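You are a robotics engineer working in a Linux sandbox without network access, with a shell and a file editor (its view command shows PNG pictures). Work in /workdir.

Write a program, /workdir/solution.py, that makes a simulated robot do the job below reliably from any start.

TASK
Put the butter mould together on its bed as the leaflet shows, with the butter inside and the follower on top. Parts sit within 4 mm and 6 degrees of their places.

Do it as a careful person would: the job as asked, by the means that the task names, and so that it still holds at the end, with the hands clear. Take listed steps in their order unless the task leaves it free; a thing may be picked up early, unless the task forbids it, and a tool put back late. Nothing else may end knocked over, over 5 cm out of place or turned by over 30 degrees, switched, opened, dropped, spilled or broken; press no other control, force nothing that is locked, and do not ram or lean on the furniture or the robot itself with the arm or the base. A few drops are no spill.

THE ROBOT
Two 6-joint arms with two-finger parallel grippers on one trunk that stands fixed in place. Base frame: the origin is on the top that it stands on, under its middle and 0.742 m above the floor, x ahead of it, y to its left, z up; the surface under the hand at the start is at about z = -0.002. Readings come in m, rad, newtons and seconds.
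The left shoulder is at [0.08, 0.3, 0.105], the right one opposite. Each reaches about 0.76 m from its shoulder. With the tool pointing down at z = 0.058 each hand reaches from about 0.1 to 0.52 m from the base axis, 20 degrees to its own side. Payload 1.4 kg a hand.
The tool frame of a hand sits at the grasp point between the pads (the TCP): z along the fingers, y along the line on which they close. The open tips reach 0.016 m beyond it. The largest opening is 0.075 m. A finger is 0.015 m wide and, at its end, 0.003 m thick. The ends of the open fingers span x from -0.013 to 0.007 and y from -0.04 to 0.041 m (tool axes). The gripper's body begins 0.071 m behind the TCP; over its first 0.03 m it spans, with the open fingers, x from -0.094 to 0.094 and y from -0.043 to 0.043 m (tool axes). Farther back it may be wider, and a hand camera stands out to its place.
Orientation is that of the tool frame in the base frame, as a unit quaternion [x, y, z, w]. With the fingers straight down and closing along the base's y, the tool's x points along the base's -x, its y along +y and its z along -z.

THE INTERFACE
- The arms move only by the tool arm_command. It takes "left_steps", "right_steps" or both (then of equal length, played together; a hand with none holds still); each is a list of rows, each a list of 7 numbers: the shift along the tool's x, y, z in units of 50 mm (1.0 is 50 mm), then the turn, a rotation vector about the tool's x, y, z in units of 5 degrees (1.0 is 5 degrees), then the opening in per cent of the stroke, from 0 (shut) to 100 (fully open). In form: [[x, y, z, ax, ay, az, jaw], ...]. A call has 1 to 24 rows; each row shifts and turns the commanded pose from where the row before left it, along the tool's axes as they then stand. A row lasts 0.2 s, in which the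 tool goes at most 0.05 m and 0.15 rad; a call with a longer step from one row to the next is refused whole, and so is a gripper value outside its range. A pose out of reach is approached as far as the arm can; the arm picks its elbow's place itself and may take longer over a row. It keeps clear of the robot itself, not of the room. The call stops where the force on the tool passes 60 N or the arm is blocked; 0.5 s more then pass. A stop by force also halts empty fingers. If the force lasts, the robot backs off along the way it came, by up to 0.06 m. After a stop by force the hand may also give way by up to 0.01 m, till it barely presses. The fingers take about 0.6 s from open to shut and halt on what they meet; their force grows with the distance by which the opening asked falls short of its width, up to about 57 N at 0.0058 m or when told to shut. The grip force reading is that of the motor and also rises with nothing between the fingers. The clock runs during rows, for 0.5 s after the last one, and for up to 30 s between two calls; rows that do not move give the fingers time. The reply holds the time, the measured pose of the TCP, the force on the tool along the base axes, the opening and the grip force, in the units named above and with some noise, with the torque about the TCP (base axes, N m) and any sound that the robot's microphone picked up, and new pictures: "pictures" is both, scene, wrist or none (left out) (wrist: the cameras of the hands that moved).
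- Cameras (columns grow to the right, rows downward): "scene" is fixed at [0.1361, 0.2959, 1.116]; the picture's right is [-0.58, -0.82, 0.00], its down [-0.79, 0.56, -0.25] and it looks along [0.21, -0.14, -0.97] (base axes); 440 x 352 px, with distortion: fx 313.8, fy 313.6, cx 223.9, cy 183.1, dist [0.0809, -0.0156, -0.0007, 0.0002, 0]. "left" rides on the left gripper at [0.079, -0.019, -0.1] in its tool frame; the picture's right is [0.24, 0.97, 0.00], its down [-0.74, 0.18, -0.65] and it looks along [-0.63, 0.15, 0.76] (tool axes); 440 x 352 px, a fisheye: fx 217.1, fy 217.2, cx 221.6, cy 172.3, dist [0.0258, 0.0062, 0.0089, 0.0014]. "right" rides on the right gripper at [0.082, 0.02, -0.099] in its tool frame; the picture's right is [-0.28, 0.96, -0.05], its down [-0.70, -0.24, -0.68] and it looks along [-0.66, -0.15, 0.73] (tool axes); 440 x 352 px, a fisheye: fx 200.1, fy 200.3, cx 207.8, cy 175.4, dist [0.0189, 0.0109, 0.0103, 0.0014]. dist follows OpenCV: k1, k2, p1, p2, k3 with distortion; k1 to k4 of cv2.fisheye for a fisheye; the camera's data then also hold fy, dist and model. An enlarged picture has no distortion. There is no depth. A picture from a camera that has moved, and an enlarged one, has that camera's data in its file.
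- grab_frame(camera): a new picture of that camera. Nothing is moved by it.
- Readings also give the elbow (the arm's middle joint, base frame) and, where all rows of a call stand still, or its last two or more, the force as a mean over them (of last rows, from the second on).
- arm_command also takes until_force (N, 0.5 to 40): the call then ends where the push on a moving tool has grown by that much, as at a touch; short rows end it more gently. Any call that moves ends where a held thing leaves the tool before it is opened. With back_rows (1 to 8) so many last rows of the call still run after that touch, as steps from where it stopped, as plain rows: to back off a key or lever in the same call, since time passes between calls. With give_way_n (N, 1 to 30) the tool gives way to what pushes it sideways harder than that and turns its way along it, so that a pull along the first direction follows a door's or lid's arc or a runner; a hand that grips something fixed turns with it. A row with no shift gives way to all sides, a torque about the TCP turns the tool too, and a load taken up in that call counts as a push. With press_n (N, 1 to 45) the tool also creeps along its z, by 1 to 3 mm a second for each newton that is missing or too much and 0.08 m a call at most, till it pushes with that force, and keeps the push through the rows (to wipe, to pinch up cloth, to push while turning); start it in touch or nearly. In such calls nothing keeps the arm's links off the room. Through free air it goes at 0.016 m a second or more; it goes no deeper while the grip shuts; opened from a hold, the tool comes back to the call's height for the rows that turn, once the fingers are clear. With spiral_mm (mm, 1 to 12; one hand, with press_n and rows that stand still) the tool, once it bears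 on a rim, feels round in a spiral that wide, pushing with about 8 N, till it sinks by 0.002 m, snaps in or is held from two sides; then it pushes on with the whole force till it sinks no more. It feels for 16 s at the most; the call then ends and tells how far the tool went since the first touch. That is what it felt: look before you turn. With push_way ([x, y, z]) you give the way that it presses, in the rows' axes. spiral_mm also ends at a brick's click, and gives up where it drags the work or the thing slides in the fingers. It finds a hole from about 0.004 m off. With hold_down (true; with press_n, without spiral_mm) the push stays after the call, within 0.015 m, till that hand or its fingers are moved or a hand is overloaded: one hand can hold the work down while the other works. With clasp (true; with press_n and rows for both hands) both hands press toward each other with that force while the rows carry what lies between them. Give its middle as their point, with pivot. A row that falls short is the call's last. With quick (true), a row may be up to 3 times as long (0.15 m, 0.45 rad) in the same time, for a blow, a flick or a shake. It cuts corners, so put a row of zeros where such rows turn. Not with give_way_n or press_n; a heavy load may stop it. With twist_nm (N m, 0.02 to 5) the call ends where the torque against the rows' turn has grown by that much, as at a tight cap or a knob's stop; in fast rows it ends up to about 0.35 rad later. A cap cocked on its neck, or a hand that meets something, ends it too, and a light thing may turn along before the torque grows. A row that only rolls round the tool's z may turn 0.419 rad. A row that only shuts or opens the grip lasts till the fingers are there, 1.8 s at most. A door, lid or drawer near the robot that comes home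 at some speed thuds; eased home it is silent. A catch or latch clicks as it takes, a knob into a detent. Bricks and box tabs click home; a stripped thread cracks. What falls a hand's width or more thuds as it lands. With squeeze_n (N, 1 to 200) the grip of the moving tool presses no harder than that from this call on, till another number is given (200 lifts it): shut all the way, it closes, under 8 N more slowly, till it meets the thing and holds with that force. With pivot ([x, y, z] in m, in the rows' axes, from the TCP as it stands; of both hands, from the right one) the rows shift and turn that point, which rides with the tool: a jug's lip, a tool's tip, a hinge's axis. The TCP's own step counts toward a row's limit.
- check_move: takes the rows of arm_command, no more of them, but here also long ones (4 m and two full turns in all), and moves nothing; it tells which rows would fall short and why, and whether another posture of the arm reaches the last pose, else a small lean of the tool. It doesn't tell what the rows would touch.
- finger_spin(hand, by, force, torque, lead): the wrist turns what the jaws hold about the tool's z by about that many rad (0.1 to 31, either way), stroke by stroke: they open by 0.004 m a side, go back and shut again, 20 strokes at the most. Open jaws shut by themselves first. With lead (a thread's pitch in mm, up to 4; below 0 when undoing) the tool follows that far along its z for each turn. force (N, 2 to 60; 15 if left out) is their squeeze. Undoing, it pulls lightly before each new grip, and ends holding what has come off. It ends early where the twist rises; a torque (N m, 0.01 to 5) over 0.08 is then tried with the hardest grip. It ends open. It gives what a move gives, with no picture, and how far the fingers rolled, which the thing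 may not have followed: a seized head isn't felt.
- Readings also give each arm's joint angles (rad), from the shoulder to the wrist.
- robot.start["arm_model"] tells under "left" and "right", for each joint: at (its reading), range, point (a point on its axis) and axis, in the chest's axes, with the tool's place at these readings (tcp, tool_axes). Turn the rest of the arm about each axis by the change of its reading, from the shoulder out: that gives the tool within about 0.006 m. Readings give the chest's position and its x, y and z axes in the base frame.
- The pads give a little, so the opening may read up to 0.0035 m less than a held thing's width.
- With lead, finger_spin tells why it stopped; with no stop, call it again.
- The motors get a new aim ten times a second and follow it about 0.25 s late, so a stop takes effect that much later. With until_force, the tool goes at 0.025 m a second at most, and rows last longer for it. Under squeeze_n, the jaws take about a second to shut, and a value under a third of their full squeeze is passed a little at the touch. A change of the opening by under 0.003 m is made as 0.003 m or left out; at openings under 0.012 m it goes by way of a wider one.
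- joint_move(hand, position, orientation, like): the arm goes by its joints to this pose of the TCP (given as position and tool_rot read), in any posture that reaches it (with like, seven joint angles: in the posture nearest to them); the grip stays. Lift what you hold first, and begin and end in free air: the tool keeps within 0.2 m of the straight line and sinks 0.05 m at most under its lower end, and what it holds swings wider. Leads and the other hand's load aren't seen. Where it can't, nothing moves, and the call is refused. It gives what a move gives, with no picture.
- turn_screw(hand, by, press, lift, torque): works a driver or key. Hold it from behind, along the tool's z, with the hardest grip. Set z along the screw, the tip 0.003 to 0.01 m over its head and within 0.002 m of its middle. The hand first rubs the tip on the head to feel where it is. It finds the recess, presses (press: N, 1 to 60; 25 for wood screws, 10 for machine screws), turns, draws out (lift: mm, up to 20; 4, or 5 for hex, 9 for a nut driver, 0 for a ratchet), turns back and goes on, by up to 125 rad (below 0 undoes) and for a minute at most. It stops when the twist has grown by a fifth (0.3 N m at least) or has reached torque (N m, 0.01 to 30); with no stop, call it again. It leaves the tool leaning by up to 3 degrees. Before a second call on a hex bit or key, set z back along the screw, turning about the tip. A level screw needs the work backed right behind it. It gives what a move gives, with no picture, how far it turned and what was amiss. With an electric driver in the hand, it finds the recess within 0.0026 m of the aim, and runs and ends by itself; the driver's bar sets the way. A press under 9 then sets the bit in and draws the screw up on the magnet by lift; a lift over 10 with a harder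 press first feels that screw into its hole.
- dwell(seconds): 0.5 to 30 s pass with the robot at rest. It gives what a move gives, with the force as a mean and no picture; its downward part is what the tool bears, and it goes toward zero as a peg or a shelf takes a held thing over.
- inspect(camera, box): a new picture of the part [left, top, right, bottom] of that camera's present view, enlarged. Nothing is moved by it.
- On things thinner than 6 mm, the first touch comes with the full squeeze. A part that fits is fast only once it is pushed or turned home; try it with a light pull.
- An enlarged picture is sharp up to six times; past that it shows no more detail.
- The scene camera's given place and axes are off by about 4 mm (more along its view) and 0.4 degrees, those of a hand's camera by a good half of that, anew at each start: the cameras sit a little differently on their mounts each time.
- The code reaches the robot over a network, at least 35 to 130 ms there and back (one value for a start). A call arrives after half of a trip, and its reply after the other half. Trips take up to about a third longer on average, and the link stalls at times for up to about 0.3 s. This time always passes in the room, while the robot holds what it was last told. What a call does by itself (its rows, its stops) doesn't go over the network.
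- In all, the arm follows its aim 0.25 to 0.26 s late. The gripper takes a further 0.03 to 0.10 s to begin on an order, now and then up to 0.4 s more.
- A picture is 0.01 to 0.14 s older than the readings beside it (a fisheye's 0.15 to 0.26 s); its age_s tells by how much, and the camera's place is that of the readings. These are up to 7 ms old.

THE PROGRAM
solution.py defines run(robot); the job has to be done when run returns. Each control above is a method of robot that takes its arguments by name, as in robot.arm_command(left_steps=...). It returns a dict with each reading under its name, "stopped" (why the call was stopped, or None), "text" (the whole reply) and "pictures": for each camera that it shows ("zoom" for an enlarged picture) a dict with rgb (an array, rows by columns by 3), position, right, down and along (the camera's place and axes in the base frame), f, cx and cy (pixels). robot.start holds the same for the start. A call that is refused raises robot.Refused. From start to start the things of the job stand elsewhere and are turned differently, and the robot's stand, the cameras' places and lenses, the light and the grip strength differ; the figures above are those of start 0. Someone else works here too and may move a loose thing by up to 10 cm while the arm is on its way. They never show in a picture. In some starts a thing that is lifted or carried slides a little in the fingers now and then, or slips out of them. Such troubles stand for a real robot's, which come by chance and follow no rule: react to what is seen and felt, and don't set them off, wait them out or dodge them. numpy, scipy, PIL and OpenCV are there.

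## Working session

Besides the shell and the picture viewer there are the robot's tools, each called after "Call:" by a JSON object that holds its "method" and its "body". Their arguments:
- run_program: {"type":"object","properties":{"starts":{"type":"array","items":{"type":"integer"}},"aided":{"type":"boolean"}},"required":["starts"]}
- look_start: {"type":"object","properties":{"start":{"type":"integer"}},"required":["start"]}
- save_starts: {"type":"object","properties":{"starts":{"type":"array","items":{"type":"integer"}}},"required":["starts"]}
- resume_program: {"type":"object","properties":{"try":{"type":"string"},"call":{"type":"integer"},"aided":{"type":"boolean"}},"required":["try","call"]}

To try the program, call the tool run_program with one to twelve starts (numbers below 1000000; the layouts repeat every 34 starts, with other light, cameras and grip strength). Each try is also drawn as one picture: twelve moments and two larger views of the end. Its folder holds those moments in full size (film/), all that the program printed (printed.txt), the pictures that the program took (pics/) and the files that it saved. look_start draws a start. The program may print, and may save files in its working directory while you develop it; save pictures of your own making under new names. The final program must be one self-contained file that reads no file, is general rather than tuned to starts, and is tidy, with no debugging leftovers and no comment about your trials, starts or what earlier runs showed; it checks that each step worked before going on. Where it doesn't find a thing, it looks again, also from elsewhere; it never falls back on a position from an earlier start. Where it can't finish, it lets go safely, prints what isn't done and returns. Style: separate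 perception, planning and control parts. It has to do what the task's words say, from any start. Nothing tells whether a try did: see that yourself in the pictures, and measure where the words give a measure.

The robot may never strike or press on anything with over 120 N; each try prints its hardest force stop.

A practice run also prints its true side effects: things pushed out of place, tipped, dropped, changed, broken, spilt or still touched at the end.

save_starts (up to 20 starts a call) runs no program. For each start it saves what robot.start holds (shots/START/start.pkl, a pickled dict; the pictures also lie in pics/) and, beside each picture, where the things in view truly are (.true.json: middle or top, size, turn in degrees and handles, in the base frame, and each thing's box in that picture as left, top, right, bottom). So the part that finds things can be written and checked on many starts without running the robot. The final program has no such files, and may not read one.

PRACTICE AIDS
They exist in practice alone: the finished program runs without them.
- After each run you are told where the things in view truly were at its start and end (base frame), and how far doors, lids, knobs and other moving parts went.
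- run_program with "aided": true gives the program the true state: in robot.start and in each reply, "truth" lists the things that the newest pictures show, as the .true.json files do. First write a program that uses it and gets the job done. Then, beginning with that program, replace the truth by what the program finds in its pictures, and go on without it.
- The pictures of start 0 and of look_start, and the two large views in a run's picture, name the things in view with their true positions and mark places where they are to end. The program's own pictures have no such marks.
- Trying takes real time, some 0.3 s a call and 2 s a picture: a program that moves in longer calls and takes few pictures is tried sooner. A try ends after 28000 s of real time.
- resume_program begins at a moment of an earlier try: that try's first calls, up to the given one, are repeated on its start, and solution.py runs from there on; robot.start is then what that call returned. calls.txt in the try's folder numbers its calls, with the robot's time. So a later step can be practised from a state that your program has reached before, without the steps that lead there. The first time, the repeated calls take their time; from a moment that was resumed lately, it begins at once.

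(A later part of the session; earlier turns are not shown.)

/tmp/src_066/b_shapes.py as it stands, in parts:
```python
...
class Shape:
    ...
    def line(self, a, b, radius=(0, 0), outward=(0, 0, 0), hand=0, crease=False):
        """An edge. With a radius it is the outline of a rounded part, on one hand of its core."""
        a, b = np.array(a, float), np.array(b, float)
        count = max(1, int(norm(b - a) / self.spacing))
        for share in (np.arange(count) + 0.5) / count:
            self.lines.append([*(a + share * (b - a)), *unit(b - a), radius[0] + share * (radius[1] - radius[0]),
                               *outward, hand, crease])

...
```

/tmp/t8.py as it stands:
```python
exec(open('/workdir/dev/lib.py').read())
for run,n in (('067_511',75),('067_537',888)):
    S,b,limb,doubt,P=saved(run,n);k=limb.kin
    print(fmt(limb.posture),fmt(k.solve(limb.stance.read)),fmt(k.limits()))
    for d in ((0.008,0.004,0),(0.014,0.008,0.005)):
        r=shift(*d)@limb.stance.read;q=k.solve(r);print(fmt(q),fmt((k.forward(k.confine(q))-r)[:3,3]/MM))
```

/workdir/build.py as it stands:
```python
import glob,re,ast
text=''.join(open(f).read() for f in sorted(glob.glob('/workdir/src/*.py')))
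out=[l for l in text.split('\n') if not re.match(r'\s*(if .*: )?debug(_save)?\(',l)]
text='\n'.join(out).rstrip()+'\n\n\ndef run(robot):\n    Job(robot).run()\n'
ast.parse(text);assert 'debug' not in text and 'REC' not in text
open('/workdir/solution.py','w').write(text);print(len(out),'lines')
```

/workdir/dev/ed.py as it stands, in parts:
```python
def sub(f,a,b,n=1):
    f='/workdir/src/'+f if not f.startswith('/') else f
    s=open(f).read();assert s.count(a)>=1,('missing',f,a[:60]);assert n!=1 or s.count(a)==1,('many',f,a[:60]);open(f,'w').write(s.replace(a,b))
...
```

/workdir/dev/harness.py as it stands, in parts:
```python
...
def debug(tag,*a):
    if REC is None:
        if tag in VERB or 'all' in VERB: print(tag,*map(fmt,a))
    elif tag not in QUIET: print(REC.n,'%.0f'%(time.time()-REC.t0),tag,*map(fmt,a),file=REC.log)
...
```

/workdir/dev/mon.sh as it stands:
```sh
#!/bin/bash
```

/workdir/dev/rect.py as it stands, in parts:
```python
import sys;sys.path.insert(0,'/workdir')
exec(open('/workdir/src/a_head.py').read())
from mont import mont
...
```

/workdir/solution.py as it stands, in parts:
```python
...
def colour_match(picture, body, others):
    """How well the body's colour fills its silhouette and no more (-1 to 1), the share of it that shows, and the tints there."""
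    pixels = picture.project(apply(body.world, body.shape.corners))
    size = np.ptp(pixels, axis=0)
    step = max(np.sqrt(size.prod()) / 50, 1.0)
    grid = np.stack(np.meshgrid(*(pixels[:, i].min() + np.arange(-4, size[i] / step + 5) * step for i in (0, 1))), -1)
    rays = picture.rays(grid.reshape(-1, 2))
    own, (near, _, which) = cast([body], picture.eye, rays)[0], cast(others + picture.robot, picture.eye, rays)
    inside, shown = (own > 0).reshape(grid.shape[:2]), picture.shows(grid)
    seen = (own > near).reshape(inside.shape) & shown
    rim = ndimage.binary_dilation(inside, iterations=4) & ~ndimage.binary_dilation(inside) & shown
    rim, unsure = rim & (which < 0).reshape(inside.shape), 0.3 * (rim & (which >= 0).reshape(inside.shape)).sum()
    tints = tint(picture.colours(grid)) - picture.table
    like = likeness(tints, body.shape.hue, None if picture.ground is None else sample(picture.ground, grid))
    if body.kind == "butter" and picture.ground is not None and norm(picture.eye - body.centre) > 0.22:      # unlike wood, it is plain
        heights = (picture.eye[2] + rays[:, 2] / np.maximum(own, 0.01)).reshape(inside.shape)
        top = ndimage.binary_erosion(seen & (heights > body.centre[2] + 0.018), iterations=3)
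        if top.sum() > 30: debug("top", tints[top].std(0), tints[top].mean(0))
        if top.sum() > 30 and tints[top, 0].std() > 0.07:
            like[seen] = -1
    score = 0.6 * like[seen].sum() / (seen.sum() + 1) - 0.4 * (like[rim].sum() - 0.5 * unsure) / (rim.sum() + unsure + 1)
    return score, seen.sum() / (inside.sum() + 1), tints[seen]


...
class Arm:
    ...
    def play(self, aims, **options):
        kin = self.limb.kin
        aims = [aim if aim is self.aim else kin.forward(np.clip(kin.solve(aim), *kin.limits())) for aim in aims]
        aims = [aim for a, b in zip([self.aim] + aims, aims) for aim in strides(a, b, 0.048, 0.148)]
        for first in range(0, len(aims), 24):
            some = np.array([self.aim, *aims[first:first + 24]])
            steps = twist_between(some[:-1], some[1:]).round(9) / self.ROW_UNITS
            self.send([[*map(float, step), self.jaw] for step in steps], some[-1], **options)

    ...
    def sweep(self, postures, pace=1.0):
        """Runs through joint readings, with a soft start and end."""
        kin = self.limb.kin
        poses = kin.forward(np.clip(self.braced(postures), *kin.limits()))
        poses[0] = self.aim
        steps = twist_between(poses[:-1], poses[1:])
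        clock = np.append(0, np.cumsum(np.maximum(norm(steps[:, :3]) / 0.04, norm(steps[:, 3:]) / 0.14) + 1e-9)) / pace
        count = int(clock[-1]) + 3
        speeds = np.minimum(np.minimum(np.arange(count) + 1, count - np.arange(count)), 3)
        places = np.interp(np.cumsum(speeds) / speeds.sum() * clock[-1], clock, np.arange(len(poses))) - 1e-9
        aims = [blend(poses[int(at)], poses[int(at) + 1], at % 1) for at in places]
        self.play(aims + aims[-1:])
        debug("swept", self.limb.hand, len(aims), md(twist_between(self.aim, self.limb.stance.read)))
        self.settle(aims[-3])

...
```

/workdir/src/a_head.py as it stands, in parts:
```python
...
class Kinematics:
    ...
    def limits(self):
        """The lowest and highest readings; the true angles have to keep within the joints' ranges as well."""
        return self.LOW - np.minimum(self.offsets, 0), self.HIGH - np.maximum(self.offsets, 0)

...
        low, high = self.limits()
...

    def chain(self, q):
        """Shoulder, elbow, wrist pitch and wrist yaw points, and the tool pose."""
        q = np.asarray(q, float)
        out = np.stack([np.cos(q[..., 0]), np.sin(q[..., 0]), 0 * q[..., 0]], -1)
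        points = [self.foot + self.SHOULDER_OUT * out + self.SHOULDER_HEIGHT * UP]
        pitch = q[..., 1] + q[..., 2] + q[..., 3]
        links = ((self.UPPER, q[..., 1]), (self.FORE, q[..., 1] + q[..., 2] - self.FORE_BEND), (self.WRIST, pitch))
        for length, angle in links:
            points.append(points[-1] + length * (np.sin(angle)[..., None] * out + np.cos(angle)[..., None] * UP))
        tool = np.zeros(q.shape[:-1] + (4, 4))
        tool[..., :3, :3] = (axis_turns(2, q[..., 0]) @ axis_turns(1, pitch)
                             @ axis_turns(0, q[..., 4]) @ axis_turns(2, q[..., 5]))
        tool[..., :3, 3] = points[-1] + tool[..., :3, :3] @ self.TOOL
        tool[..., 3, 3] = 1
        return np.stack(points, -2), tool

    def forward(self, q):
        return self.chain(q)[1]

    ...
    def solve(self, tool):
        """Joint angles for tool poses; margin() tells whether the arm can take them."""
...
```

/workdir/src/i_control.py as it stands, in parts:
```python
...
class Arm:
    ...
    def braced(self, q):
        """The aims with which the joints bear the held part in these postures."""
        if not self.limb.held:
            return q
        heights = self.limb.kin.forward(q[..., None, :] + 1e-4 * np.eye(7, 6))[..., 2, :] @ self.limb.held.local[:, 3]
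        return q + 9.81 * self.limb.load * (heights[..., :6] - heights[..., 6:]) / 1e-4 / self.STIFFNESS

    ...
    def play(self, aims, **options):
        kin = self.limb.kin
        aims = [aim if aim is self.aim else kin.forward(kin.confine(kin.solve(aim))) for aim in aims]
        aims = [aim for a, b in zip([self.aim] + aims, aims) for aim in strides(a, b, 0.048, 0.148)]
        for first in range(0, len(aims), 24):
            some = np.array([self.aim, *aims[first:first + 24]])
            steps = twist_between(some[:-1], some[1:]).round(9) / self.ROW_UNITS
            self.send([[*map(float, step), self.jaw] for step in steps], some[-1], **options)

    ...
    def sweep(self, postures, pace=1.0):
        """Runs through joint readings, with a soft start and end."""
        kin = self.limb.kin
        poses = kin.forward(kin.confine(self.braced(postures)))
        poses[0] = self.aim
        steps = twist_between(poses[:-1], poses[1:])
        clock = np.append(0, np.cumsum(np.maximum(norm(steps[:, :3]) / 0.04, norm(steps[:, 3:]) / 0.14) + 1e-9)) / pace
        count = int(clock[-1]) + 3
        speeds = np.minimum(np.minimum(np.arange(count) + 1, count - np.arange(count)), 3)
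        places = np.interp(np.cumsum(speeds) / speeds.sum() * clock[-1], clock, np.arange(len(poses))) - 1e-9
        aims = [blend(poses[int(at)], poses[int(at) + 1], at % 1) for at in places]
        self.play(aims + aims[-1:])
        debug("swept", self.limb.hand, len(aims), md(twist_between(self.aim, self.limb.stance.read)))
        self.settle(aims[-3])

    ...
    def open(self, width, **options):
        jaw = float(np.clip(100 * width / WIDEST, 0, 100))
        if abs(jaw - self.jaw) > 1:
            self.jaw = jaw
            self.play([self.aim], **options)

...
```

```bash
cd /workdir && cat > /tmp/e4.py <<'EOF'
exec(open('/workdir/dev/ed.py').read())
sub('a_head.py','''    def chain(self, q):''','''    def confine(self, q):
        """The nearest readings that the joints can take; an overstretched arm is drawn back along its line."""
        low, high = self.limits()
        return np.clip(q + np.maximum(low - q, 0)[..., 2:3] * (0, -0.49, 1, -0.51, 0, 0), low, high)

    def chain(self, q):''')
sub('i_control.py','kin.forward(np.clip(kin.solve(aim), *kin.limits()))','kin.forward(kin.confine(kin.solve(aim)))')
sub('i_control.py','kin.forward(np.clip(self.braced(postures), *kin.limits()))','kin.forward(kin.confine(self.braced(postures)))')
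sub('e_search.py','''        if top.sum() > 30: debug("top", tints[top].std(0), tints[top].mean(0))
''','')
EOF
python /tmp/e4.py; sed -i 's/np.clip(q,\*k.limits())/k.confine(q)/' /tmp/t8.py; OMP_NUM_THREADS=1 python /tmp/t8.py; cat src/b_shapes.py; sed -n '1,/^class Fit/p' src/d_vision.py
```

```text
[0.55 0.98 0.66 0.76 -0.51 -0.48] [0.56 1.10 0.42 0.95 -0.49 -0.57] [[-2.57 -1.53 0.31 -1.47 -1.50 -2.06] [2.58 2.06 3.05 1.53 1.53 1.98]]
[0.56 1.21 0.19 1.06 -0.49 -0.57] [-5.10 -3.17 -2.30]
[0.56 1.24 0.12 1.10 -0.49 -0.57] [-11.83 -7.36 -5.47]
[-0.21 0.77 0.91 1.06 0.07 0.10] [-0.20 0.80 0.86 1.08 0.08 0.12] [[-2.58 -1.53 0.30 -1.53 -1.53 -2.05] [2.58 2.05 3.05 1.53 1.53 2.06]]
[-0.19 0.85 0.77 1.12 0.08 0.13] [-0.00 0.00 0.00]
[-0.18 0.90 0.66 1.18 0.09 0.14] [-0.00 0.00 -0.00]


# ======================================================================================
# Models of the things
# ======================================================================================

TABLE, WALNUT, MAPLE, TEAK, BRASS, BUTTER, BEECH, WHITE, HOLE, ROBOT = range(10)
TINTS, TINT_SPREADS = np.array([       # counted from the table's tint
    [(0.0, 0.0, 0.0), (0.3, 0.055, 0.028)], [(-0.5, 0.3, 0.16), (0.33, 0.2, 0.09)],
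    [(-0.15, 0.53, 0.03), (0.4, 0.2, 0.1)], [(-0.55, 0.55, 0.19), (0.4, 0.27, 0.12)],
    [(-0.35, 0.7, -0.07), (0.45, 0.35, 0.1)], [(0.35, 0.44, -0.16), (0.25, 0.2, 0.07)],
    [(0.0, 0.46, 0.04), (0.35, 0.16, 0.09)], [(0.5, -0.1, -0.03), (0.2, 0.12, 0.06)],
    [(-1.2, 0.0, 0.05), (0.4, 0.2, 0.1)], [(-0.8, -0.35, -0.03), (0.4, 0.2, 0.1)]], np.float32).transpose(1, 0, 2)
TINT_AXES = np.array([(0.25, 0.35, 0.15), (0.95, 0.07, -0.87), (0.825, -1.2, 0.375)], np.float32)


def tint(rgb):
    """Lightness, warmth and redness; their differences do not depend on exposure or colour cast."""
    return np.log(np.asarray(rgb, np.float32) + 10) @ TINT_AXES.T


class Hue:
    """The tints that a material may have; once a thing has been seen closely, they are known better."""

    def __init__(self, material):
        self.material, self.mean, self.spread, self.sightings = material, TINTS[material], TINT_SPREADS[material], 0

    def learn(self, tints):
        self.sightings += 1
        self.mean = self.mean + (np.median(tints, 0) - self.mean) * np.float32((0.6, 0.8, 1)) / self.sightings
        self.spread = TINT_SPREADS[self.material] * np.float32((1, 1, 1) if self.material == BRASS else (1, 0.9, 0.5))

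    def suits(self, tints, mean=None):
        """The logarithm of each tint's likelihood."""
        if self.material == BRASS:       # it cannot have too little blue
            tints = tints - np.maximum(tints[..., 1:2] - 0.9, 0) * TINT_AXES[:, 2] / TINT_AXES[1, 2]
        sharpness = np.log(TINT_SPREADS[self.material] / self.spread).sum()
        return sharpness - 0.5 * norm((tints - (self.mean if mean is None else mean)) / self.spread) ** 2


class Shape:
    """Convex solids, given in mm, with sample points along the edges that a camera can see."""

    def __init__(self, scale=1.0, spacing=1.5):
        self.mm, self.spacing = scale * MM, spacing
        self.hulls, self.materials, self.planes, self.lines, self.blocks = [], [], [], [], []

    def line(self, a, b, radius=(0, 0), outward=(0, 0, 0), hand=0, crease=False):
        """An edge. With a radius it is the outline of a rounded part, on one hand of its core."""
        a, b = np.array(a, float), np.array(b, float)
        count = max(1, int(norm(b - a) / self.spacing))
        for share in (np.arange(count) + 0.5) / count:
            self.lines.append([*(a + share * (b - a)), *unit(b - a), radius[0] + share * (radius[1] - radius[0]),
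                               *outward, hand, crease])

    def ring(self, x, y, z, radius):
        for a in np.linspace(0, 2 * np.pi, int(2 * np.pi * radius / self.spacing) + 4, endpoint=False):
            c, s = np.cos(a), np.sin(a)
            self.lines.append([x + radius * c, y + radius * s, z, -s, c, 0, 0, 0, 0, 0, 0, 0])

    def solid(self, points, material, edges=True):
        hull = ConvexHull(np.array(points, float))
        self.hulls.append(hull.points[hull.vertices] * self.mm)
        self.materials.append(material)
        self.planes.append(np.unique(hull.equations.round(5), axis=0))
        for i, j in [(i, j) for i, near in enumerate(hull.neighbors) for j in near if edges and i < j]:
            if hull.equations[i, :3] @ hull.equations[j, :3] < 0.8:
                self.line(*hull.points[np.intersect1d(hull.simplices[i], hull.simplices[j])], crease=True)

    def box(self, spans, material, cuts=(), edges=True):
        """A box given by its three spans, less the boxes in cuts."""
        pieces = [np.array(spans, float)]
        for cut in np.array(cuts, float):
            left = []
            for piece in pieces:
                if (piece[:, 0] >= cut[:, 1]).any() or (piece[:, 1] <= cut[:, 0]).any():
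                    left.append(piece)
                    continue
                for axis, end in itertools.product((1, 0, 2), (0, 1)):
                    if piece[axis, 0] < cut[axis, end] < piece[axis, 1]:
                        left.append(piece.copy())
                        left[-1][axis, 1 - end] = piece[axis, end] = cut[axis, end]
            pieces = left
        for piece in pieces:
            self.solid(list(itertools.product(*piece)), material, edges)

    def rounded_box(self, spans, radius, material):
        core = np.array(spans, float) + (radius, -radius)
        corners = np.array(list(itertools.product(*core)))
        signs = np.array(list(itertools.product((-1, 1), repeat=3)))
        self.solid(np.concatenate([corners + signs * way * radius for way in np.eye(3)]), material, False)
        for i, j in itertools.combinations(range(8), 2):
            if signs[i] @ signs[j] == 1:
                for hand in (-1, 0, 1):
                    self.line(corners[i], corners[j], (radius, radius), unit(signs[i] + signs[j]), hand)

    def turned(self, profile, material, x=0.0, y=0.0, rings=()):
        """A convex round part on an upright axis, from its (height, radius) profile."""
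        angles = np.arange(12) * np.pi / 6
        self.solid([(x + r * np.cos(a), y + r * np.sin(a), z) for z, r in profile for a in angles], material, False)
        for (z0, r0), (z1, r1) in zip(profile, profile[1:]):
            for hand in (-1, 1) if abs(z1 - z0) > 3 else ():
                self.line((x, y, z0), (x, y, z1), (r0, r1), hand=hand)
        for i in rings:
            self.ring(x, y, *profile[i])

    def hole(self, x, y, z, radius):
        self.turned([(z - 1, radius), (z + 0.05, radius)], HOLE, x, y, rings=[1])

    def finish(self, *blocks):
        """Packs the shape for use; blocks are the boxes that a hand has to keep off."""
        rows = np.array(self.lines, float).reshape(-1, 12)
        rows = rows[np.unique((rows[:, [0, 1, 2, 10]] * (1, 1, 1, 9) / self.spacing * 1.5).round(), axis=0,
                              return_index=True)[1]]
        across = unit(np.cross(rows[:, 3:6], (0.21, 0.47, 0.86)))
        filled = 0
        for a in np.arange(8) * np.pi / 4:
            probe = rows[:, :3] + 0.3 * (np.cos(a) * across + np.sin(a) * np.cross(rows[:, 3:6], across))
            filled = filled + np.any([(probe @ p[:, :3].T + p[:, 3]).max(1, initial=-9) < 0 for p in self.planes], 0)
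        rows = rows[(rows[:, 11] == 0) | ((filled != 4) & (filled != 8))]
        self.cores, self.tangents, self.radii = rows[:, :3] * self.mm, rows[:, 3:6], rows[:, 6] * self.mm
        self.outwards, self.hands = rows[:, 7:10], rows[:, 10]
        self.owners = np.concatenate([np.full(len(p), i) for i, p in enumerate(self.planes)])
        self.planes = np.concatenate(self.planes) * (1, 1, 1, self.mm) + (0, 0, 0, 0.02 * MM)
        self.materials, self.hue = np.array(self.materials), Hue(self.materials[0])
        self.corners = np.concatenate(self.hulls)
        self.centre = (self.corners.min(0) + self.corners.max(0)) / 2
        self.radius = norm(self.corners - self.centre).max()
        self.blocks = np.array(blocks, float).reshape(-1, 3, 2) * self.mm
        return self

    def edges(self, eye):
        """Edge points and their directions as seen from a point, hidden ones included."""
        sight = unit(self.cores - eye)
        aside = unit(np.cross(self.tangents, sight)) * self.hands[:, None]
        bevel = norm(self.outwards) > 0
        facing = np.where(self.hands == 0, -(sight * self.outwards).sum(1) - 0.1, (aside * self.outwards).sum(1))
        keep = ~bevel | (facing > 0.707)
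        points = self.cores + self.radii[:, None] * np.where(self.hands[:, None] == 0, self.outwards, aside)
        return points[keep], self.tangents[keep]

    def cast(self, eye, rays):
        """For each ray, one over the length to its first hit (0 for none) and the material there."""
        near, material = np.zeros(len(rays)), np.zeros(len(rays), int)
        to_centre = self.centre - eye
        aimed = np.flatnonzero(norm(np.cross(unit(rays), to_centre)) < self.radius)
        height = self.planes[:, :3] @ eye + self.planes[:, 3]
        front = height > 0
        solids = np.intersect1d(self.owners[front], self.owners[~front])
        if len(aimed) and len(solids):
            bounds = []
            for side, pick in ((front, np.minimum), (~front, np.maximum)):
                side = side & np.isin(self.owners, solids)
                slopes = (self.planes[side, :3] / -height[side, None]).astype(np.float32)
                bounds.append(pick.reduceat(slopes @ rays[aimed].T.astype(np.float32),
                                            np.searchsorted(self.owners[side], solids)))
            hits = np.where(bounds[0] > np.maximum(bounds[1], 0), bounds[0], 0)
            near[aimed], material[aimed] = hits.max(0), self.materials[solids[hits.argmax(0)]]
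        return near, material

    @functools.cache
    def aspects(self, ways=200, count=32):
        """Directions all round, the size seen from each, and points: in the silhouette, on edges, and on along those."""
        up, angles = np.linspace(-1, 1, 2 * ways + 1)[1::2], np.arange(ways) * 2.39996
        ways = np.column_stack([np.sqrt(1 - up ** 2) * np.cos(angles), np.sqrt(1 - up ** 2) * np.sin(angles), up])
        disc = np.sqrt(np.linspace(0, 1, 900)) * np.exp(2.39996j * np.arange(900)) * self.radius
        sizes, points = [], []
        for way in ways:
            eye, across = self.centre + 0.5 * way, unit(np.cross(way, UP))
            rays = self.centre + np.outer(disc.real, across) + np.outer(disc.imag, np.cross(way, across)) - eye
            near = self.cast(eye, rays)[0]
            fill = eye + rays[near > 0] / near[near > 0, None]
            edges, tangents = self.edges(eye)
            lengths = np.cumsum(norm(np.cross(tangents, way)) * (self.cast(eye, edges - eye)[0] < 1.002))
            shares = (np.arange(count) + 0.5) / count
            some = np.searchsorted(lengths, shares * lengths[-1])
            sizes.append(len(fill))
            points.append([fill[(shares * len(fill)).astype(int)], edges[some], edges[some] + 0.5 * MM * tangents[some]])
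        return ways, np.array(sizes) / max(sizes), np.array(points)


def about(centre, size):
    return centre - size / 2, centre + size / 2


class Frame:
    """A pose that rides on another one, or stands in the world; doubt is its covariance."""

    def __init__(self, local=None, parent=None):
        self.local, self.parent = np.eye(4) if local is None else local, parent
        self.doubt = np.zeros((6, 6))

    @property
    def world(self):
        return self.local if self.parent is None else self.parent.world @ self.local

    def lineage(self):
        return [self] + (self.parent.lineage() if self.parent else [])

    def attach(self, parent):
        self.local = self.world if parent is None else inverse(parent.world) @ self.world
        self.parent = parent


class Body(Frame):
    """A shape at a pose; misses counts the looks in a row that have not shown it where it should be."""

    misses = 0

    def __init__(self, kind, shape, local=None, parent=None):
        super().__init__(local, parent)
        self.kind, self.shape = kind, shape

    @property
    def centre(self):
        return apply(self.world, self.shape.centre)


def gaps_to(blocks, points):
    """The distance of each point from the nearest box; below zero inside."""
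    beyond = np.abs(points[:, None] - np.float32(blocks.mean(2))) - np.float32(np.ptp(blocks, axis=2) / 2)
    outside = np.maximum(beyond, 0)
    inside = np.minimum(np.maximum(np.maximum(beyond[..., 0], beyond[..., 1]), beyond[..., 2]), 0)
    return (np.sqrt(np.einsum("pbi,pbi->pb", outside, outside)) + inside).min(1)


def dots(shape, spacing=0.025, upward=None):
    """A grid of points through each of a shape's blocks; it may have another spacing upward."""
    return np.concatenate([np.stack(np.meshgrid(*(np.linspace(low, high, int((high - low) / step) + 2) for (low, high), step
                                                  in zip(block, (spacing, spacing, upward or spacing)))), -1).reshape(-1, 3)
                           for block in shape.blocks])


def gaps_between(bodies, points):
    """The distance of each point from the nearest of the bodies."""
    return np.min([gaps_to(body.shape.blocks, apply(inverse(body.world), points)) for body in bodies], 0)


# ======================================================================================
# Perception
# ======================================================================================

class Picture:
    """One picture with its lens; frame is the camera's pose, robot lists the solids that may be in its way."""

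    table = np.zeros(3)     # the table's tint
    ground = None           # how well each pixel suits what is known to be there

    def __init__(self, data, frame, robot=()):
        self.rgb, self.frame, self.robot = np.ascontiguousarray(data["rgb"]), frame, list(robot)
        self.focal = np.array([data["f"], data.get("fy", data["f"])])
        self.middle = np.array([data["cx"], data["cy"]]) - 0.5
        self.fisheye = data.get("model") == "fisheye"
        self.dist = np.array(data.get("dist", np.zeros(4)), float)[:4 if self.fisheye else 2]
        self.size = np.array(self.rgb.shape[1::-1])
        self.smooth = cv2.GaussianBlur(self.rgb.astype(np.uint16) << 8, (0, 0), 0.7)
        self.valid = np.zeros(self.rgb.shape[:2], bool)
        self.valid[2:-2, 2:-2] = True
        if self.fisheye:
            rows, columns = np.indices(self.valid.shape, sparse=True)
            self.valid &= np.hypot(columns - self.middle[0], rows - self.middle[1]) < 1.02 * self.focal[0]

    @staticmethod
    def placed(data):
        """The camera pose that comes with a picture."""
        axes = np.stack([data["right"], data["down"], data["along"]], 1)
        return pose(Rotation.from_matrix(axes).as_matrix(), data["position"])

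    @property
    def mover(self):
        """The frame by which the camera stands in the world."""
        return self.frame.lineage()[-1]

    def reduced(self, times):
        rgb = cv2.resize(self.rgb, None, fx=1 / times, fy=1 / times, interpolation=cv2.INTER_AREA)
        (f, fy), (cx, cy) = self.focal / times, (self.middle + 0.5) / times
        lens = dict(f=f, fy=fy, cx=cx, cy=cy, dist=self.dist, model="fisheye" if self.fisheye else None)
        return Picture(dict(lens, rgb=rgb), self.frame, self.robot)

    def bent(self, r):
        return r * (1 + sum(k * r ** (2 * i + 2) for i, k in enumerate(self.dist)))

    def project(self, points):
        p = apply(inverse(self.frame.world), points)
        aside = np.maximum(np.hypot(p[..., 0], p[..., 1]), 1e-9)
        if self.fisheye:
            r = np.minimum(np.arctan2(aside, p[..., 2]), 1.8)
        else:
            r = np.minimum(aside / np.maximum(p[..., 2], 1e-6), 1.3 if self.dist.any() else 20)
        return self.middle + self.focal * p[..., :2] * (self.bent(r) / aside)[..., None]

    def rays(self, pixels):
        flat = (np.asarray(pixels, float) - self.middle) / self.focal
        r = seen = np.maximum(norm(flat), 1e-9)
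        for _ in range(5):
            r = r * seen / self.bent(r)
        angle = r if self.fisheye else np.arctan(r)
        local = np.concatenate([flat * (np.sin(angle) / seen)[..., None], np.cos(angle)[..., None]], -1)
        return local @ self.frame.world[:3, :3].T

    @property
    def eye(self):
        return self.frame.world[:3, 3]

    def on_level(self, pixels, height):
        """Where the pixels' rays meet a level plane; far away if they do not."""
        rays = self.rays(pixels)
        return self.eye + rays * ((height - self.eye[2]) / np.minimum(rays[..., 2], -1e-3))[..., None]

    def colours(self, pixels):
        return sample(self.smooth, pixels) / np.float32(256)

    def shows(self, pixels):
        at = np.clip(np.rint(pixels), 0, self.size - 1).astype(int)
        return self.valid[at[..., 1], at[..., 0]]


def sample(image, pixels):
    """Interpolates an image at an array of pixel positions."""
    flat = np.asarray(pixels, np.float32).reshape(-1, 2)
    grid = np.concatenate([flat, np.zeros((512 - len(flat) % 512, 2), np.float32)]).reshape(-1, 512, 2)
    values = cv2.remap(image, grid, None, cv2.INTER_LINEAR, borderMode=cv2.BORDER_REPLICATE)
    return values.reshape((-1,) + image.shape[2:])[:len(flat)].reshape(np.shape(pixels)[:-1] + image.shape[2:])


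def cast(bodies, eye, rays):
    """For each ray, one over the length to its first hit, the material and the index of the body (or -1)."""
    near, material, which = np.zeros(len(rays)), np.full(len(rays), TABLE), np.full(len(rays), -1)
    for i, body in enumerate(bodies):
        back = inverse(body.world)
        hit, stuff = body.shape.cast(apply(back, eye), rays @ back[:3, :3].T)
        first = hit > near
        near[first], material[first], which[first] = hit[first], stuff[first], i
    return near, material, which


class Outline:
    """The edges of some bodies that a picture should show, and the edges found beside them."""

    PEAKS = 6

    def __init__(self, picture, bodies, others, gap=3.0):
        self.picture, self.bodies = picture, bodies
        eye, found = picture.eye, []
        for i, body in enumerate(bodies):
            world = body.world
            points, tangents = body.shape.edges(apply(inverse(world), eye))
            found.append(np.column_stack([apply(world, points), tangents @ world[:3, :3].T, np.full(len(points), i)]))
        rows = np.concatenate(found)
        pixels = picture.project(rows[:, :3])
        keep = picture.shows(pixels) & (norm(np.cross(unit(rows[:, :3] - eye), rows[:, 3:6])) > 0.15)
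        rows, pixels = rows[keep], pixels[keep]
        everything = list(bodies) + [body for body in others if body not in bodies] + picture.robot
        rays = rows[:, :3] - eye
        keep = np.flatnonzero(cast(everything, eye, rays)[0] < 1 + 0.6 * MM / norm(rays))
        keep = keep[np.unique(np.rint(pixels[keep] / gap) @ (1, 4096), return_index=True)[1]]
        rows, pixels = rows[keep], pixels[keep]
        along = unit(picture.project(rows[:, :3] + 0.1 * MM * rows[:, 3:6]) - pixels)
        normals = along[:, ::-1] * (1, -1)
        beside = np.concatenate([pixels + step * normals for step in (-1.5, 1.5)])
        sides = cast(everything, eye, picture.rays(beside))[1].reshape(2, -1)
        fingers = np.array([body.kind == "finger" for body in bodies])[rows[:, 6].astype(int)]
        keep = (sides == ROBOT).sum(0) == fingers
        self.points, self.owner = rows[keep, :3], rows[keep, 6].astype(int)
        self.pixels, self.normals, self.along, self.sides = pixels[keep], normals[keep], along[keep], sides[:, keep]

    def slopes(self, frames):
        """How far each edge point moves across its edge, in pixels, for a twist of each frame."""
        steps = self.picture.project(self.points[:, None] + 0.01 * MM * np.eye(3)) - self.pixels[:, None]
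        pull = (steps * self.normals[:, None]).sum(2) / (0.01 * MM)
        columns = []
        for frame in frames:
            world = frame.world
            sign = np.array([frame in body.lineage() for body in self.bodies], float)[self.owner]
            sign = (sign - (frame in self.picture.frame.lineage()))[:, None]
            columns += [sign * (pull @ world[:3, :3]), sign * (np.cross(self.points - world[:3, 3], pull) @ world[:3, :3])]
        return np.concatenate(columns, 1)

    def search(self, reach):
        """The offsets and merits of the best edges within reach pixels across each edge point."""
        steps = np.arange(-reach - 3, reach + 4)
        track = self.pixels[:, None] + steps[:, None] * self.normals[:, None]
        strips = [self.picture.colours(track + k * self.along[:, None]) for k in (-1.5, 0, 1.5)]
        mean = sum(strips) / 3
        shiny = ((self.sides == BRASS).sum(0) == 1)[:, None, None]      # only warmth tells where brass ends
        level = np.where(shiny, mean, ndimage.uniform_filter1d(mean, 9, axis=1)) + 10
        rise, heed = np.gradient(mean, axis=1), np.where(shiny, (0, 1, 0), 1).astype(np.float32)
        across = (rise / level) @ TINT_AXES.T * heed
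        inward = np.where(self.sides[1] == BRASS, 1, -1)[:, None, None]
        across = np.where(shiny, inward * ndimage.maximum_filter1d(inward * across, 5, axis=1), across)
        slant = norm(((strips[2] - strips[0]) / 3 / level) @ TINT_AXES.T * heed)
        strength, sharp = norm(across), norm(rise @ TINT_AXES.T)
        merit = np.clip(strength - 0.006, 0, None) / (strength + 0.025)
        merit *= np.clip(1.3 - 1.5 * slant / (strength + 0.005), 0, 1) * self.picture.shows(track)
        change = TINTS[self.sides[1]] - TINTS[self.sides[0]]
        agree = (unit(across) * unit(change)[:, None]).sum(2)
        merit *= np.where(norm(change)[:, None] > 0.25, np.clip(0.6 + 0.7 * agree, 0.12, 1), 0.7)
        before, here, after = sharp[:, 2:-4], sharp[:, 3:-3], sharp[:, 4:-2]
        merit = merit[:, 3:-3] * ((here > before) & (here >= after))
        offset = steps[3:-3] + np.clip((after - before) / np.maximum(4 * here - 2 * (before + after), 1e-6), -1, 1)
        best = np.argsort(-merit, 1)[:, :min(self.PEAKS, reach)]
        return np.take_along_axis(offset, best, 1), np.take_along_axis(merit, best, 1)


def spread(shifts, turns):
    """The covariance of a pose from its standard deviations in mm and degrees."""
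    return np.diag(np.concatenate([np.broadcast_to(shifts, 3) * MM, np.broadcast_to(turns, 3) * DEG]) ** 2)


class Fit:
```

```bash
cd /workdir && python build.py && python -m pyflakes solution.py; awk 'length>140' solution.py | wc -l; awk '{print length}' solution.py | sort -n | tail -1; cat dev/mon.sh; (nohup bash -c 'for i in $(seq 1 500); do free -m | awk "NR==2{print \$3,\$7}"; sleep 5; done' > /tmp/mem.log 2>&1 &) ; cp solution.py /tmp/final_068.py
```

```text
10
270
#!/bin/bash
  File "/workdir/build.py", line 5, in <module>
    ast.parse(text);assert 'debug' not in text and 'REC' not in text
                           ^^^^^^^^^^^^^^^^^^^^^^^^^^^^^^^^^^^^^^^^^
AssertionError
```

Call:
{"method": "run_program", "body": {"starts": [546,548,550,551,552,553,556,560,562]}}

```text
start 546: the program ran to its end; ended at 1162 s after 1058 calls; force stops 0; side effects: none; picture: runs/068_start546/film.png
truly, at the start (base frame, m): long mould side middle [0.378, -0.191, 0.037], turned 174.0 degrees; short mould end middle [0.444, -0.131, 0.033], turned 171.0 degrees; tie bar middle [0.403, 0.258, 0.009], turned -137.0 degrees; brass pin middle [0.254, 0.202, 0.003], turned 168.0 degrees; long mould side middle [0.372, -0.244, 0.037], turned 174.0 degrees; short mould end middle [0.327, -0.118, 0.033], turned 172.0 degrees; tie bar middle [0.148, -0.039, 0.009], turned 179.0 degrees; brass pin middle [0.099, 0.004, 0.003], turned -3.0 degrees; butter pat middle [0.679, -0.047, 0.025], turned -175.0 degrees; knobbed follower middle [0.642, 0.185, 0.025], turned -9.0 degrees; board holder middle [0.379, -0.184, 0.006], turned 174.0 degrees; pin holder middle [0.209, 0.082, 0.02], turned 155.0 degrees; marble slab middle [0.696, 0.046, 0.0],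 turned 144.0 degrees; butter mould leaflet middle [0.821, -0.248, 0.127], turned -176.0 degrees
truly, at the end (base frame, m): long mould side middle [0.419, 0.091, 0.046], turned -177.0 degrees; short mould end middle [0.483, 0.055, 0.051], turned 93.0 degrees; tie bar middle [0.509, 0.057, 0.056], turned -176.0 degrees; brass pin middle [0.337, -0.013, 0.041], turned 64.0 degrees; long mould side middle [0.424, 0.013, 0.046], turned 3.0 degrees; short mould end middle [0.359, 0.048, 0.051], turned -87.0 degrees; tie bar middle [0.334, 0.046, 0.056], turned -177.0 degrees; brass pin middle [0.514, -0.002, 0.041], turned -174.0 degrees; butter pat middle [0.422, 0.052, 0.044], turned -177.0 degrees; knobbed follower middle [0.422, 0.052, 0.097], turned 4.0 degrees; board holder middle [0.379, -0.185, 0.006], turned 173.0 degrees; pin holder middle [0.209, 0.082, 0.02], turned 155.0 degrees
The mould is put together.

start 548: the program ran to its end; ended at 1170 s after 1007 calls; force stops 0; side effects: none; picture: runs/068_start548/film.png
truly, at the start (base frame, m): long mould side middle [0.474, 0.049, 0.034], turned -144.0 degrees; short mould end middle [0.482, 0.13, 0.03], turned 36.0 degrees; tie bar middle [0.284, 0.015, 0.009], turned 55.0 degrees; brass pin middle [0.184, 0.069, 0.004], turned 147.0 degrees; long mould side middle [0.503, 0.01, 0.034], turned -144.0 degrees; short mould end middle [0.394, 0.066, 0.03], turned 36.0 degrees; tie bar middle [0.295, -0.157, 0.009], turned -130.0 degrees; brass pin middle [0.133, 0.168, 0.004], turned 149.0 degrees; butter pat middle [0.35, 0.378, 0.019], turned -166.0 degrees; knobbed follower middle [0.502, 0.45, 0.023], turned -154.0 degrees; marble slab middle [0.563, 0.333, 0.001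], turned -79.0 degrees; board holder middle [0.471, 0.054, 0.006], turned -144.0 degrees; buttermilk jug middle [0.192, -0.477, 0.102], turned 106.0 degrees; pin holder middle [0.128, 0.09, 0.013], turned -138.0 degrees
truly, at the end (base frame, m): long mould side middle [0.31, 0.223, 0.043], turned -138.0 degrees; short mould end middle [0.293, 0.158, 0.047], turned -48.0 degrees; tie bar middle [0.393, 0.251, 0.052], turned -138.0 degrees; brass pin middle [0.314, 0.102, 0.038], turned -161.0 degrees; long mould side middle [0.359, 0.169, 0.043], turned 42.0 degrees; short mould end middle [0.377, 0.234, 0.047], turned -48.0 degrees; tie bar middle [0.276, 0.142, 0.052], turned -137.0 degrees; brass pin middle [0.431, 0.21, 0.038], turned 41.0 degrees; knobbed follower middle [0.334, 0.197, 0.09], turned -138.0 degrees; buttermilk jug middle [0.192, -0.477, 0.102], turned 106.0 degrees; marble slab middle [0.563, 0.333, 0.001], turned -79.0 degrees; board holder middle [0.471, 0.054, 0.006], turned -144.0 degrees
The mould is put together.

start 550: the program ran to its end; ended at 1134 s after 1028 calls; force stops 0; side effects: none; picture: runs/068_start550/film.png
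truly, at the start (base frame, m): long mould side middle [0.528, -0.018, 0.035], turned -138.0 degrees; short mould end middle [0.528, 0.059, 0.031], turned 44.0 degrees; tie bar middle [0.32, -0.062, 0.011], turned -121.0 degrees; brass pin middle [0.428, 0.318, 0.006], turned -93.0 degrees; long mould side middle [0.559, -0.053, 0.035], turned -138.0 degrees; short mould end middle [0.451, -0.009, 0.031], turned 42.0 degrees; tie bar middle [0.22, 0.255, 0.011], turned 134.0 degrees; brass pin middle [0.113, 0.121, 0.006], turned 55.0 degrees; butter pat middle [0.581, 0.252, 0.027], turned 151.0 degrees; knobbed follower middle [0.345, 0.435, 0.024], turned -77.0 degrees; marble slab middle [0.537, 0.308, 0.004], turned -112.0 degrees; buttermilk jug middle [0.376, -0.496, 0.105], turned 65.0 degrees; board holder middle [0.524, -0.014, 0.008], turned -138.0 degrees; pin holder middle [0.056, 0.11, 0.015], turned -114.0 degrees; butter mould leaflet middle [0.811, 0.267, 0.136], turned -128.0 degrees
truly, at the end (base frame, m): long mould side middle [0.298, 0.167, 0.044], turned -126.0 degrees; short mould end middle [0.294, 0.104, 0.047], turned 144.0 degrees; tie bar middle [0.371, 0.209, 0.052], turned -126.0 degrees; brass pin middle [0.413, 0.178, 0.039], turned -2.0 degrees; long mould side middle [0.354, 0.127, 0.044], turned 54.0 degrees; short mould end middle [0.357, 0.191, 0.047], turned 144.0 degrees; tie bar middle [0.281, 0.086, 0.052], turned -125.0 degrees; brass pin middle [0.324, 0.056, 0.039], turned -169.0 degrees; knobbed follower middle [0.328, 0.147, 0.088], turned -126.0 degrees; buttermilk jug middle [0.376, -0.496, 0.105], turned 65.0 degrees; marble slab middle [0.537, 0.308, 0.004], turned -112.0 degrees; board holder middle [0.525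, -0.015, 0.008], turned -139.0 degrees
The mould is put together.

start 551: the program ran to its end; ended at 959 s after 887 calls; force stops 0; side effects: none; picture: runs/068_start551/film.png
truly, at the start (base frame, m): long mould side middle [0.511, -0.026, 0.031], turned -91.0 degrees; short mould end middle [0.453, 0.027, 0.027], turned 89.0 degrees; tie bar middle [0.154, 0.003, 0.006], turned 121.0 degrees; brass pin middle [0.511, -0.213, 0.002], turned -176.0 degrees; long mould side middle [0.558, -0.027, 0.031], turned -91.0 degrees; short mould end middle [0.451, -0.076, 0.027], turned 89.0 degrees; tie bar middle [0.406, -0.323, 0.006], turned -80.0 degrees; brass pin middle [0.343, -0.209, 0.002], turned -113.0 degrees; butter pat middle [0.364, 0.294, 0.021], turned 123.0 degrees; knobbed follower middle [0.181, 0.225, 0.02], turned -136.0 degrees; marble slab middle [0.34, 0.186, -0.001], turned -151.0 degrees; butter mould leaflet middle [0.634, 0.324, 0.133], turned -93.0 degrees; pin holder middle [0.196, -0.21, 0.01], turned -98.0 degrees; board holder middle [0.505, -0.026, 0.003], turned -91.0 degrees; buttermilk jug middle [0.673, -0.546, 0.1], turned 147.0 degrees
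truly, at the end (base frame, m): long mould side middle [0.266, -0.027, 0.039], turned -90.0 degrees; short mould end middle [0.301, -0.082, 0.043], turned -180.0 degrees; tie bar middle [0.3, 0.05, 0.048], turned -89.0 degrees; brass pin middle [0.354, -0.104, 0.035], turned 137.0 degrees; long mould side middle [0.336, -0.027, 0.039], turned 90.0 degrees; short mould end middle [0.301, 0.027, 0.043], turned 0.0 degrees; tie bar middle [0.301, -0.104, 0.048], turned -89.0 degrees; brass pin middle [0.353, 0.051, 0.035], turned 124.0 degrees; knobbed follower middle [0.3, -0.027, 0.084], turned -90.0 degrees; pin holder middle [0.196, -0.21, 0.01], turned -98.0 degrees; marble slab middle [0.34, 0.186, -0.001], turned -151.0 degrees; butter mould leaflet middle [0.634, 0.324, 0.133], turned -93.0 degrees; board holder middle [0.505, -0.026, 0.003], turned -91.0 degrees
The mould is put together.

start 552: the program ran to its end; ended at 954 s after 892 calls; force stops 0; side effects: none; picture: runs/068_start552/film.png
truly, at the start (base frame, m): long mould side middle [0.451, -0.008, 0.03], turned -116.0 degrees; short mould end middle [0.421, 0.063, 0.026], turned 64.0 degrees; tie bar middle [0.108, -0.121, 0.005], turned 154.0 degrees; brass pin middle [0.365, 0.08, 0.001], turned -72.0 degrees; long mould side middle [0.493, -0.029, 0.03], turned -116.0 degrees; short mould end middle [0.376, -0.029, 0.026], turned -113.0 degrees; tie bar middle [0.331, -0.176, 0.005], turned 41.0 degrees; brass pin middle [0.183, -0.007, 0.0], turned 60.0 degrees; butter pat middle [0.475, 0.321, 0.024], turned -93.0 degrees; knobbed follower middle [0.245, 0.387, 0.019], turned 132.0 degrees; marble slab middle [0.472, 0.293, -0.002], turned -128.0 degrees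; buttermilk jug middle [0.292, -0.525, 0.099], turned 74.0 degrees; board holder middle [0.446, -0.006, 0.002], turned -116.0 degrees; butter mould leaflet middle [0.755, 0.341, 0.127], turned -126.0 degrees; pin holder middle [0.107, 0.064, 0.009], turned -149.0 degrees
truly, at the end (base frame, m): long mould side middle [0.244, 0.18, 0.038], turned -127.0 degrees; short mould end middle [0.239, 0.116, 0.042], turned 144.0 degrees; tie bar middle [0.319, 0.221, 0.046], turned -126.0 degrees; brass pin middle [0.361, 0.191, 0.033], turned 129.0 degrees; long mould side middle [0.3, 0.139, 0.038], turned 53.0 degrees; short mould end middle [0.304, 0.203, 0.042], turned -37.0 degrees; tie bar middle [0.225, 0.099, 0.046], turned -127.0 degrees; brass pin middle [0.266, 0.067, 0.033], turned -178.0 degrees; knobbed follower middle [0.271, 0.16, 0.082], turned 53.0 degrees; buttermilk jug middle [0.292, -0.525, 0.099], turned 74.0 degrees; marble slab middle [0.472, 0.293, -0.002], turned -128.0 degrees; board holder middle [0.446, -0.006, 0.002], turned -116.0 degrees
The mould is put together.

start 553: the program ran to its end; ended at 1222 s after 1052 calls; force stops 0; side effects: none; picture: runs/068_start553/film.png
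truly, at the start (base frame, m): long mould side middle [0.441, -0.018, 0.031], turned -137.0 degrees; short mould end middle [0.439, 0.061, 0.027], turned 43.0 degrees; tie bar middle [0.021, -0.113, 0.006], turned 137.0 degrees; brass pin middle [0.153, 0.219, 0.001], turned -171.0 degrees; long mould side middle [0.473, -0.053, 0.031], turned -137.0 degrees; short mould end middle [0.362, -0.01, 0.027], turned 43.0 degrees; tie bar middle [0.193, -0.208, 0.006], turned 133.0 degrees; brass pin middle [0.21, 0.174, 0.001], turned -71.0 degrees; butter pat middle [0.569, 0.188, 0.024], turned -112.0 degrees; knobbed follower middle [0.239, 0.296, 0.02], turned -24.0 degrees; marble slab middle [0.566, 0.227, -0.002], turned 175.0 degrees; buttermilk jug middle [0.216, -0.462, 0.1], turned 67.0 degrees; board holder middle [0.437, -0.013, 0.003], turned -137.0 degrees; pin holder middle [0.134, 0.079, 0.038], turned -168.0 degrees
truly, at the end (base frame, m): long mould side middle [0.293, 0.165, 0.039], turned -137.0 degrees; short mould end middle [0.358, 0.176, 0.043], turned -47.0 degrees; tie bar middle [0.26, 0.086, 0.048], turned -138.0 degrees; brass pin middle [0.41, 0.152, 0.035], turned -21.0 degrees; long mould side middle [0.341, 0.113, 0.039], turned 43.0 degrees; short mould end middle [0.277, 0.1, 0.043], turned -47.0 degrees; tie bar middle [0.374, 0.192, 0.048], turned -137.0 degrees; brass pin middle [0.296, 0.046, 0.035], turned -152.0 degrees; knobbed follower middle [0.317, 0.138, 0.085], turned -137.0 degrees; buttermilk jug middle [0.216, -0.462, 0.1], turned 67.0 degrees; board holder middle [0.437, -0.014, 0.003], turned -137.0 degrees; marble slab middle [0.573, 0.239, -0.002], turned 171.0 degrees; pin holder middle [0.134, 0.079, 0.038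], turned -168.0 degrees
The mould is put together.

start 556: the program ran to its end; ended at 933 s after 879 calls; force stops 0; side effects: none; picture: runs/068_start556/film.png
truly, at the start (base frame, m): long mould side middle [0.469, -0.097, 0.03], turned -150.0 degrees; short mould end middle [0.485, -0.019, 0.026], turned 30.0 degrees; tie bar middle [0.205, -0.055, 0.006], turned -128.0 degrees; brass pin middle [0.057, -0.122, 0.001], turned -128.0 degrees; long mould side middle [0.493, -0.138, 0.03], turned -150.0 degrees; short mould end middle [0.394, -0.072, 0.026], turned 30.0 degrees; tie bar middle [0.318, -0.207, 0.006], turned -139.0 degrees; brass pin middle [0.284, -0.036, 0.001], turned -110.0 degrees; butter pat middle [0.266, 0.264, 0.016], turned 35.0 degrees; knobbed follower middle [0.59, 0.257, 0.024], turned -160.0 degrees; board holder middle [0.466, -0.092, 0.003], turned -150.0 degrees; buttermilk jug middle [0.18, -0.482, 0.099], turned 81.0 degrees; marble slab middle [0.649, 0.183, -0.002], turned -123.0 degrees; pin holder middle [0.129, 0.033, 0.009], turned -140.0 degrees
truly, at the end (base frame, m): long mould side middle [0.318, 0.157, 0.039], turned -140.0 degrees; short mould end middle [0.383, 0.165, 0.043], turned -50.0 degrees; tie bar middle [0.28, 0.081, 0.047], turned -141.0 degrees; brass pin middle [0.435, 0.14, 0.034], turned -100.0 degrees; long mould side middle [0.364, 0.103, 0.039], turned 40.0 degrees; short mould end middle [0.298, 0.094, 0.043], turned 130.0 degrees; tie bar middle [0.4, 0.18, 0.047], turned -140.0 degrees; brass pin middle [0.314, 0.039, 0.034], turned -41.0 degrees; knobbed follower middle [0.341, 0.13, 0.084], turned -140.0 degrees; board holder middle [0.466, -0.092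, 0.003], turned -150.0 degrees; buttermilk jug middle [0.18, -0.482, 0.099], turned 81.0 degrees; pin holder middle [0.129, 0.033, 0.009], turned -140.0 degrees
The mould is put together.

start 560: the program ran to its end; ended at 997 s after 880 calls; force stops 0; side effects: none; picture: runs/068_start560/film.png
truly, at the start (base frame, m): long mould side middle [0.488, -0.096, 0.034], turned -97.0 degrees; short mould end middle [0.434, -0.035, 0.03], turned 83.0 degrees; tie bar middle [0.362, -0.258, 0.009], turned -92.0 degrees; brass pin middle [0.262, 0.089, 0.004], turned -137.0 degrees; long mould side middle [0.536, -0.101, 0.034], turned -97.0 degrees; short mould end middle [0.421, -0.142, 0.03], turned 83.0 degrees; tie bar middle [0.412, -0.411, 0.009], turned 155.0 degrees; brass pin middle [0.295, -0.344, 0.004], turned -161.0 degrees; butter pat middle [0.469, 0.166, 0.027], turned 116.0 degrees; knobbed follower middle [0.143, 0.144, 0.023], turned -153.0 degrees; pin holder middle [0.23, -0.245, 0.012], turned -122.0 degrees; marble slab middle [0.442, 0.118, 0.001], turned -122.0 degrees; board holder middle [0.482, -0.095, 0.006], turned -97.0 degrees; butter mould leaflet middle [0.664, 0.254, 0.123], turned -97.0 degrees; buttermilk jug middle [0.604, -0.639, 0.102], turned 103.0 degrees
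truly, at the end (base frame, m): long mould side middle [0.265, -0.066, 0.043], turned -99.0 degrees; short mould end middle [0.292, -0.128, 0.047], turned -8.0 degrees; tie bar middle [0.288, -0.151, 0.052], turned -100.0 degrees; brass pin middle [0.342, -0.159, 0.038], turned 170.0 degrees; long mould side middle [0.336, -0.077, 0.043], turned 81.0 degrees; short mould end middle [0.309, -0.015, 0.047], turned -9.0 degrees; tie bar middle [0.312, 0.007, 0.052], turned -99.0 degrees; brass pin middle [0.366, -0.001, 0.038], turned 114.0 degrees; butter pat middle [0.3, -0.072, 0.041], turned 81.0 degrees; knobbed follower middle [0.299, -0.071, 0.089], turned 81.0 degrees; pin holder middle [0.23, -0.245, 0.012], turned -122.0 degrees; board holder middle [0.482, -0.095, 0.006], turned -97.0 degrees; marble slab middle [0.442, 0.118, 0.001], turned -122.0 degrees; butter mould leaflet middle [0.664, 0.254, 0.123], turned -97.0 degrees
The mould is put together.

start 562: the program ran to its end; ended at 890 s after 836 calls; force stops 0; side effects: none; picture: runs/068_start562/film.png
truly, at the start (base frame, m): long mould side middle [0.474, 0.083, 0.029], turned -120.0 degrees; short mould end middle [0.448, 0.163, 0.025], turned 60.0 degrees; tie bar middle [0.33, -0.103, 0.002], turned -116.0 degrees; brass pin middle [0.183, -0.046, -0.003], turned -25.0 degrees; long mould side middle [0.517, 0.057, 0.029], turned -120.0 degrees; short mould end middle [0.391, 0.067, 0.025], turned 60.0 degrees; tie bar middle [0.232, -0.198, 0.002], turned 89.0 degrees; brass pin middle [0.348, -0.03, -0.003], turned 57.0 degrees; butter pat middle [0.559, 0.252, 0.014], turned -130.0 degrees; knobbed follower middle [0.381, 0.382, 0.017], turned 40.0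 degrees; marble slab middle [0.506, 0.338, -0.006], turned -131.0 degrees; buttermilk jug middle [0.303, -0.463, 0.095], turned 68.0 degrees; board holder middle [0.468, 0.086, -0.001], turned -120.0 degrees; pin holder middle [0.14, 0.041, 0.006], turned -102.0 degrees; butter mould leaflet middle [0.798, 0.287, 0.124], turned -117.0 degrees
truly, at the end (base frame, m): long mould side middle [0.282, 0.184, 0.038], turned -123.0 degrees; short mould end middle [0.346, 0.214, 0.042], turned -32.0 degrees; tie bar middle [0.358, 0.234, 0.047], turned -123.0 degrees; brass pin middle [0.316, 0.065, 0.033], turned -164.0 degrees; long mould side middle [0.346, 0.144, 0.038], turned 57.0 degrees; short mould end middle [0.283, 0.115, 0.042], turned 148.0 degrees; tie bar middle [0.268, 0.094, 0.047], turned -122.0 degrees; brass pin middle [0.406, 0.204, 0.033], turned 166.0 degrees; knobbed follower middle [0.313, 0.164, 0.086], turned 57.0 degrees; buttermilk jug middle [0.303, -0.463, 0.095], turned 68.0 degrees; marble slab middle [0.506, 0.338, -0.006], turned -131.0 degrees; pin holder middle [0.14, 0.041, 0.006], turned -102.0 degrees; board holder middle [0.468, 0.086, -0.001], turned -121.0 degrees
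The mould is put together.
```

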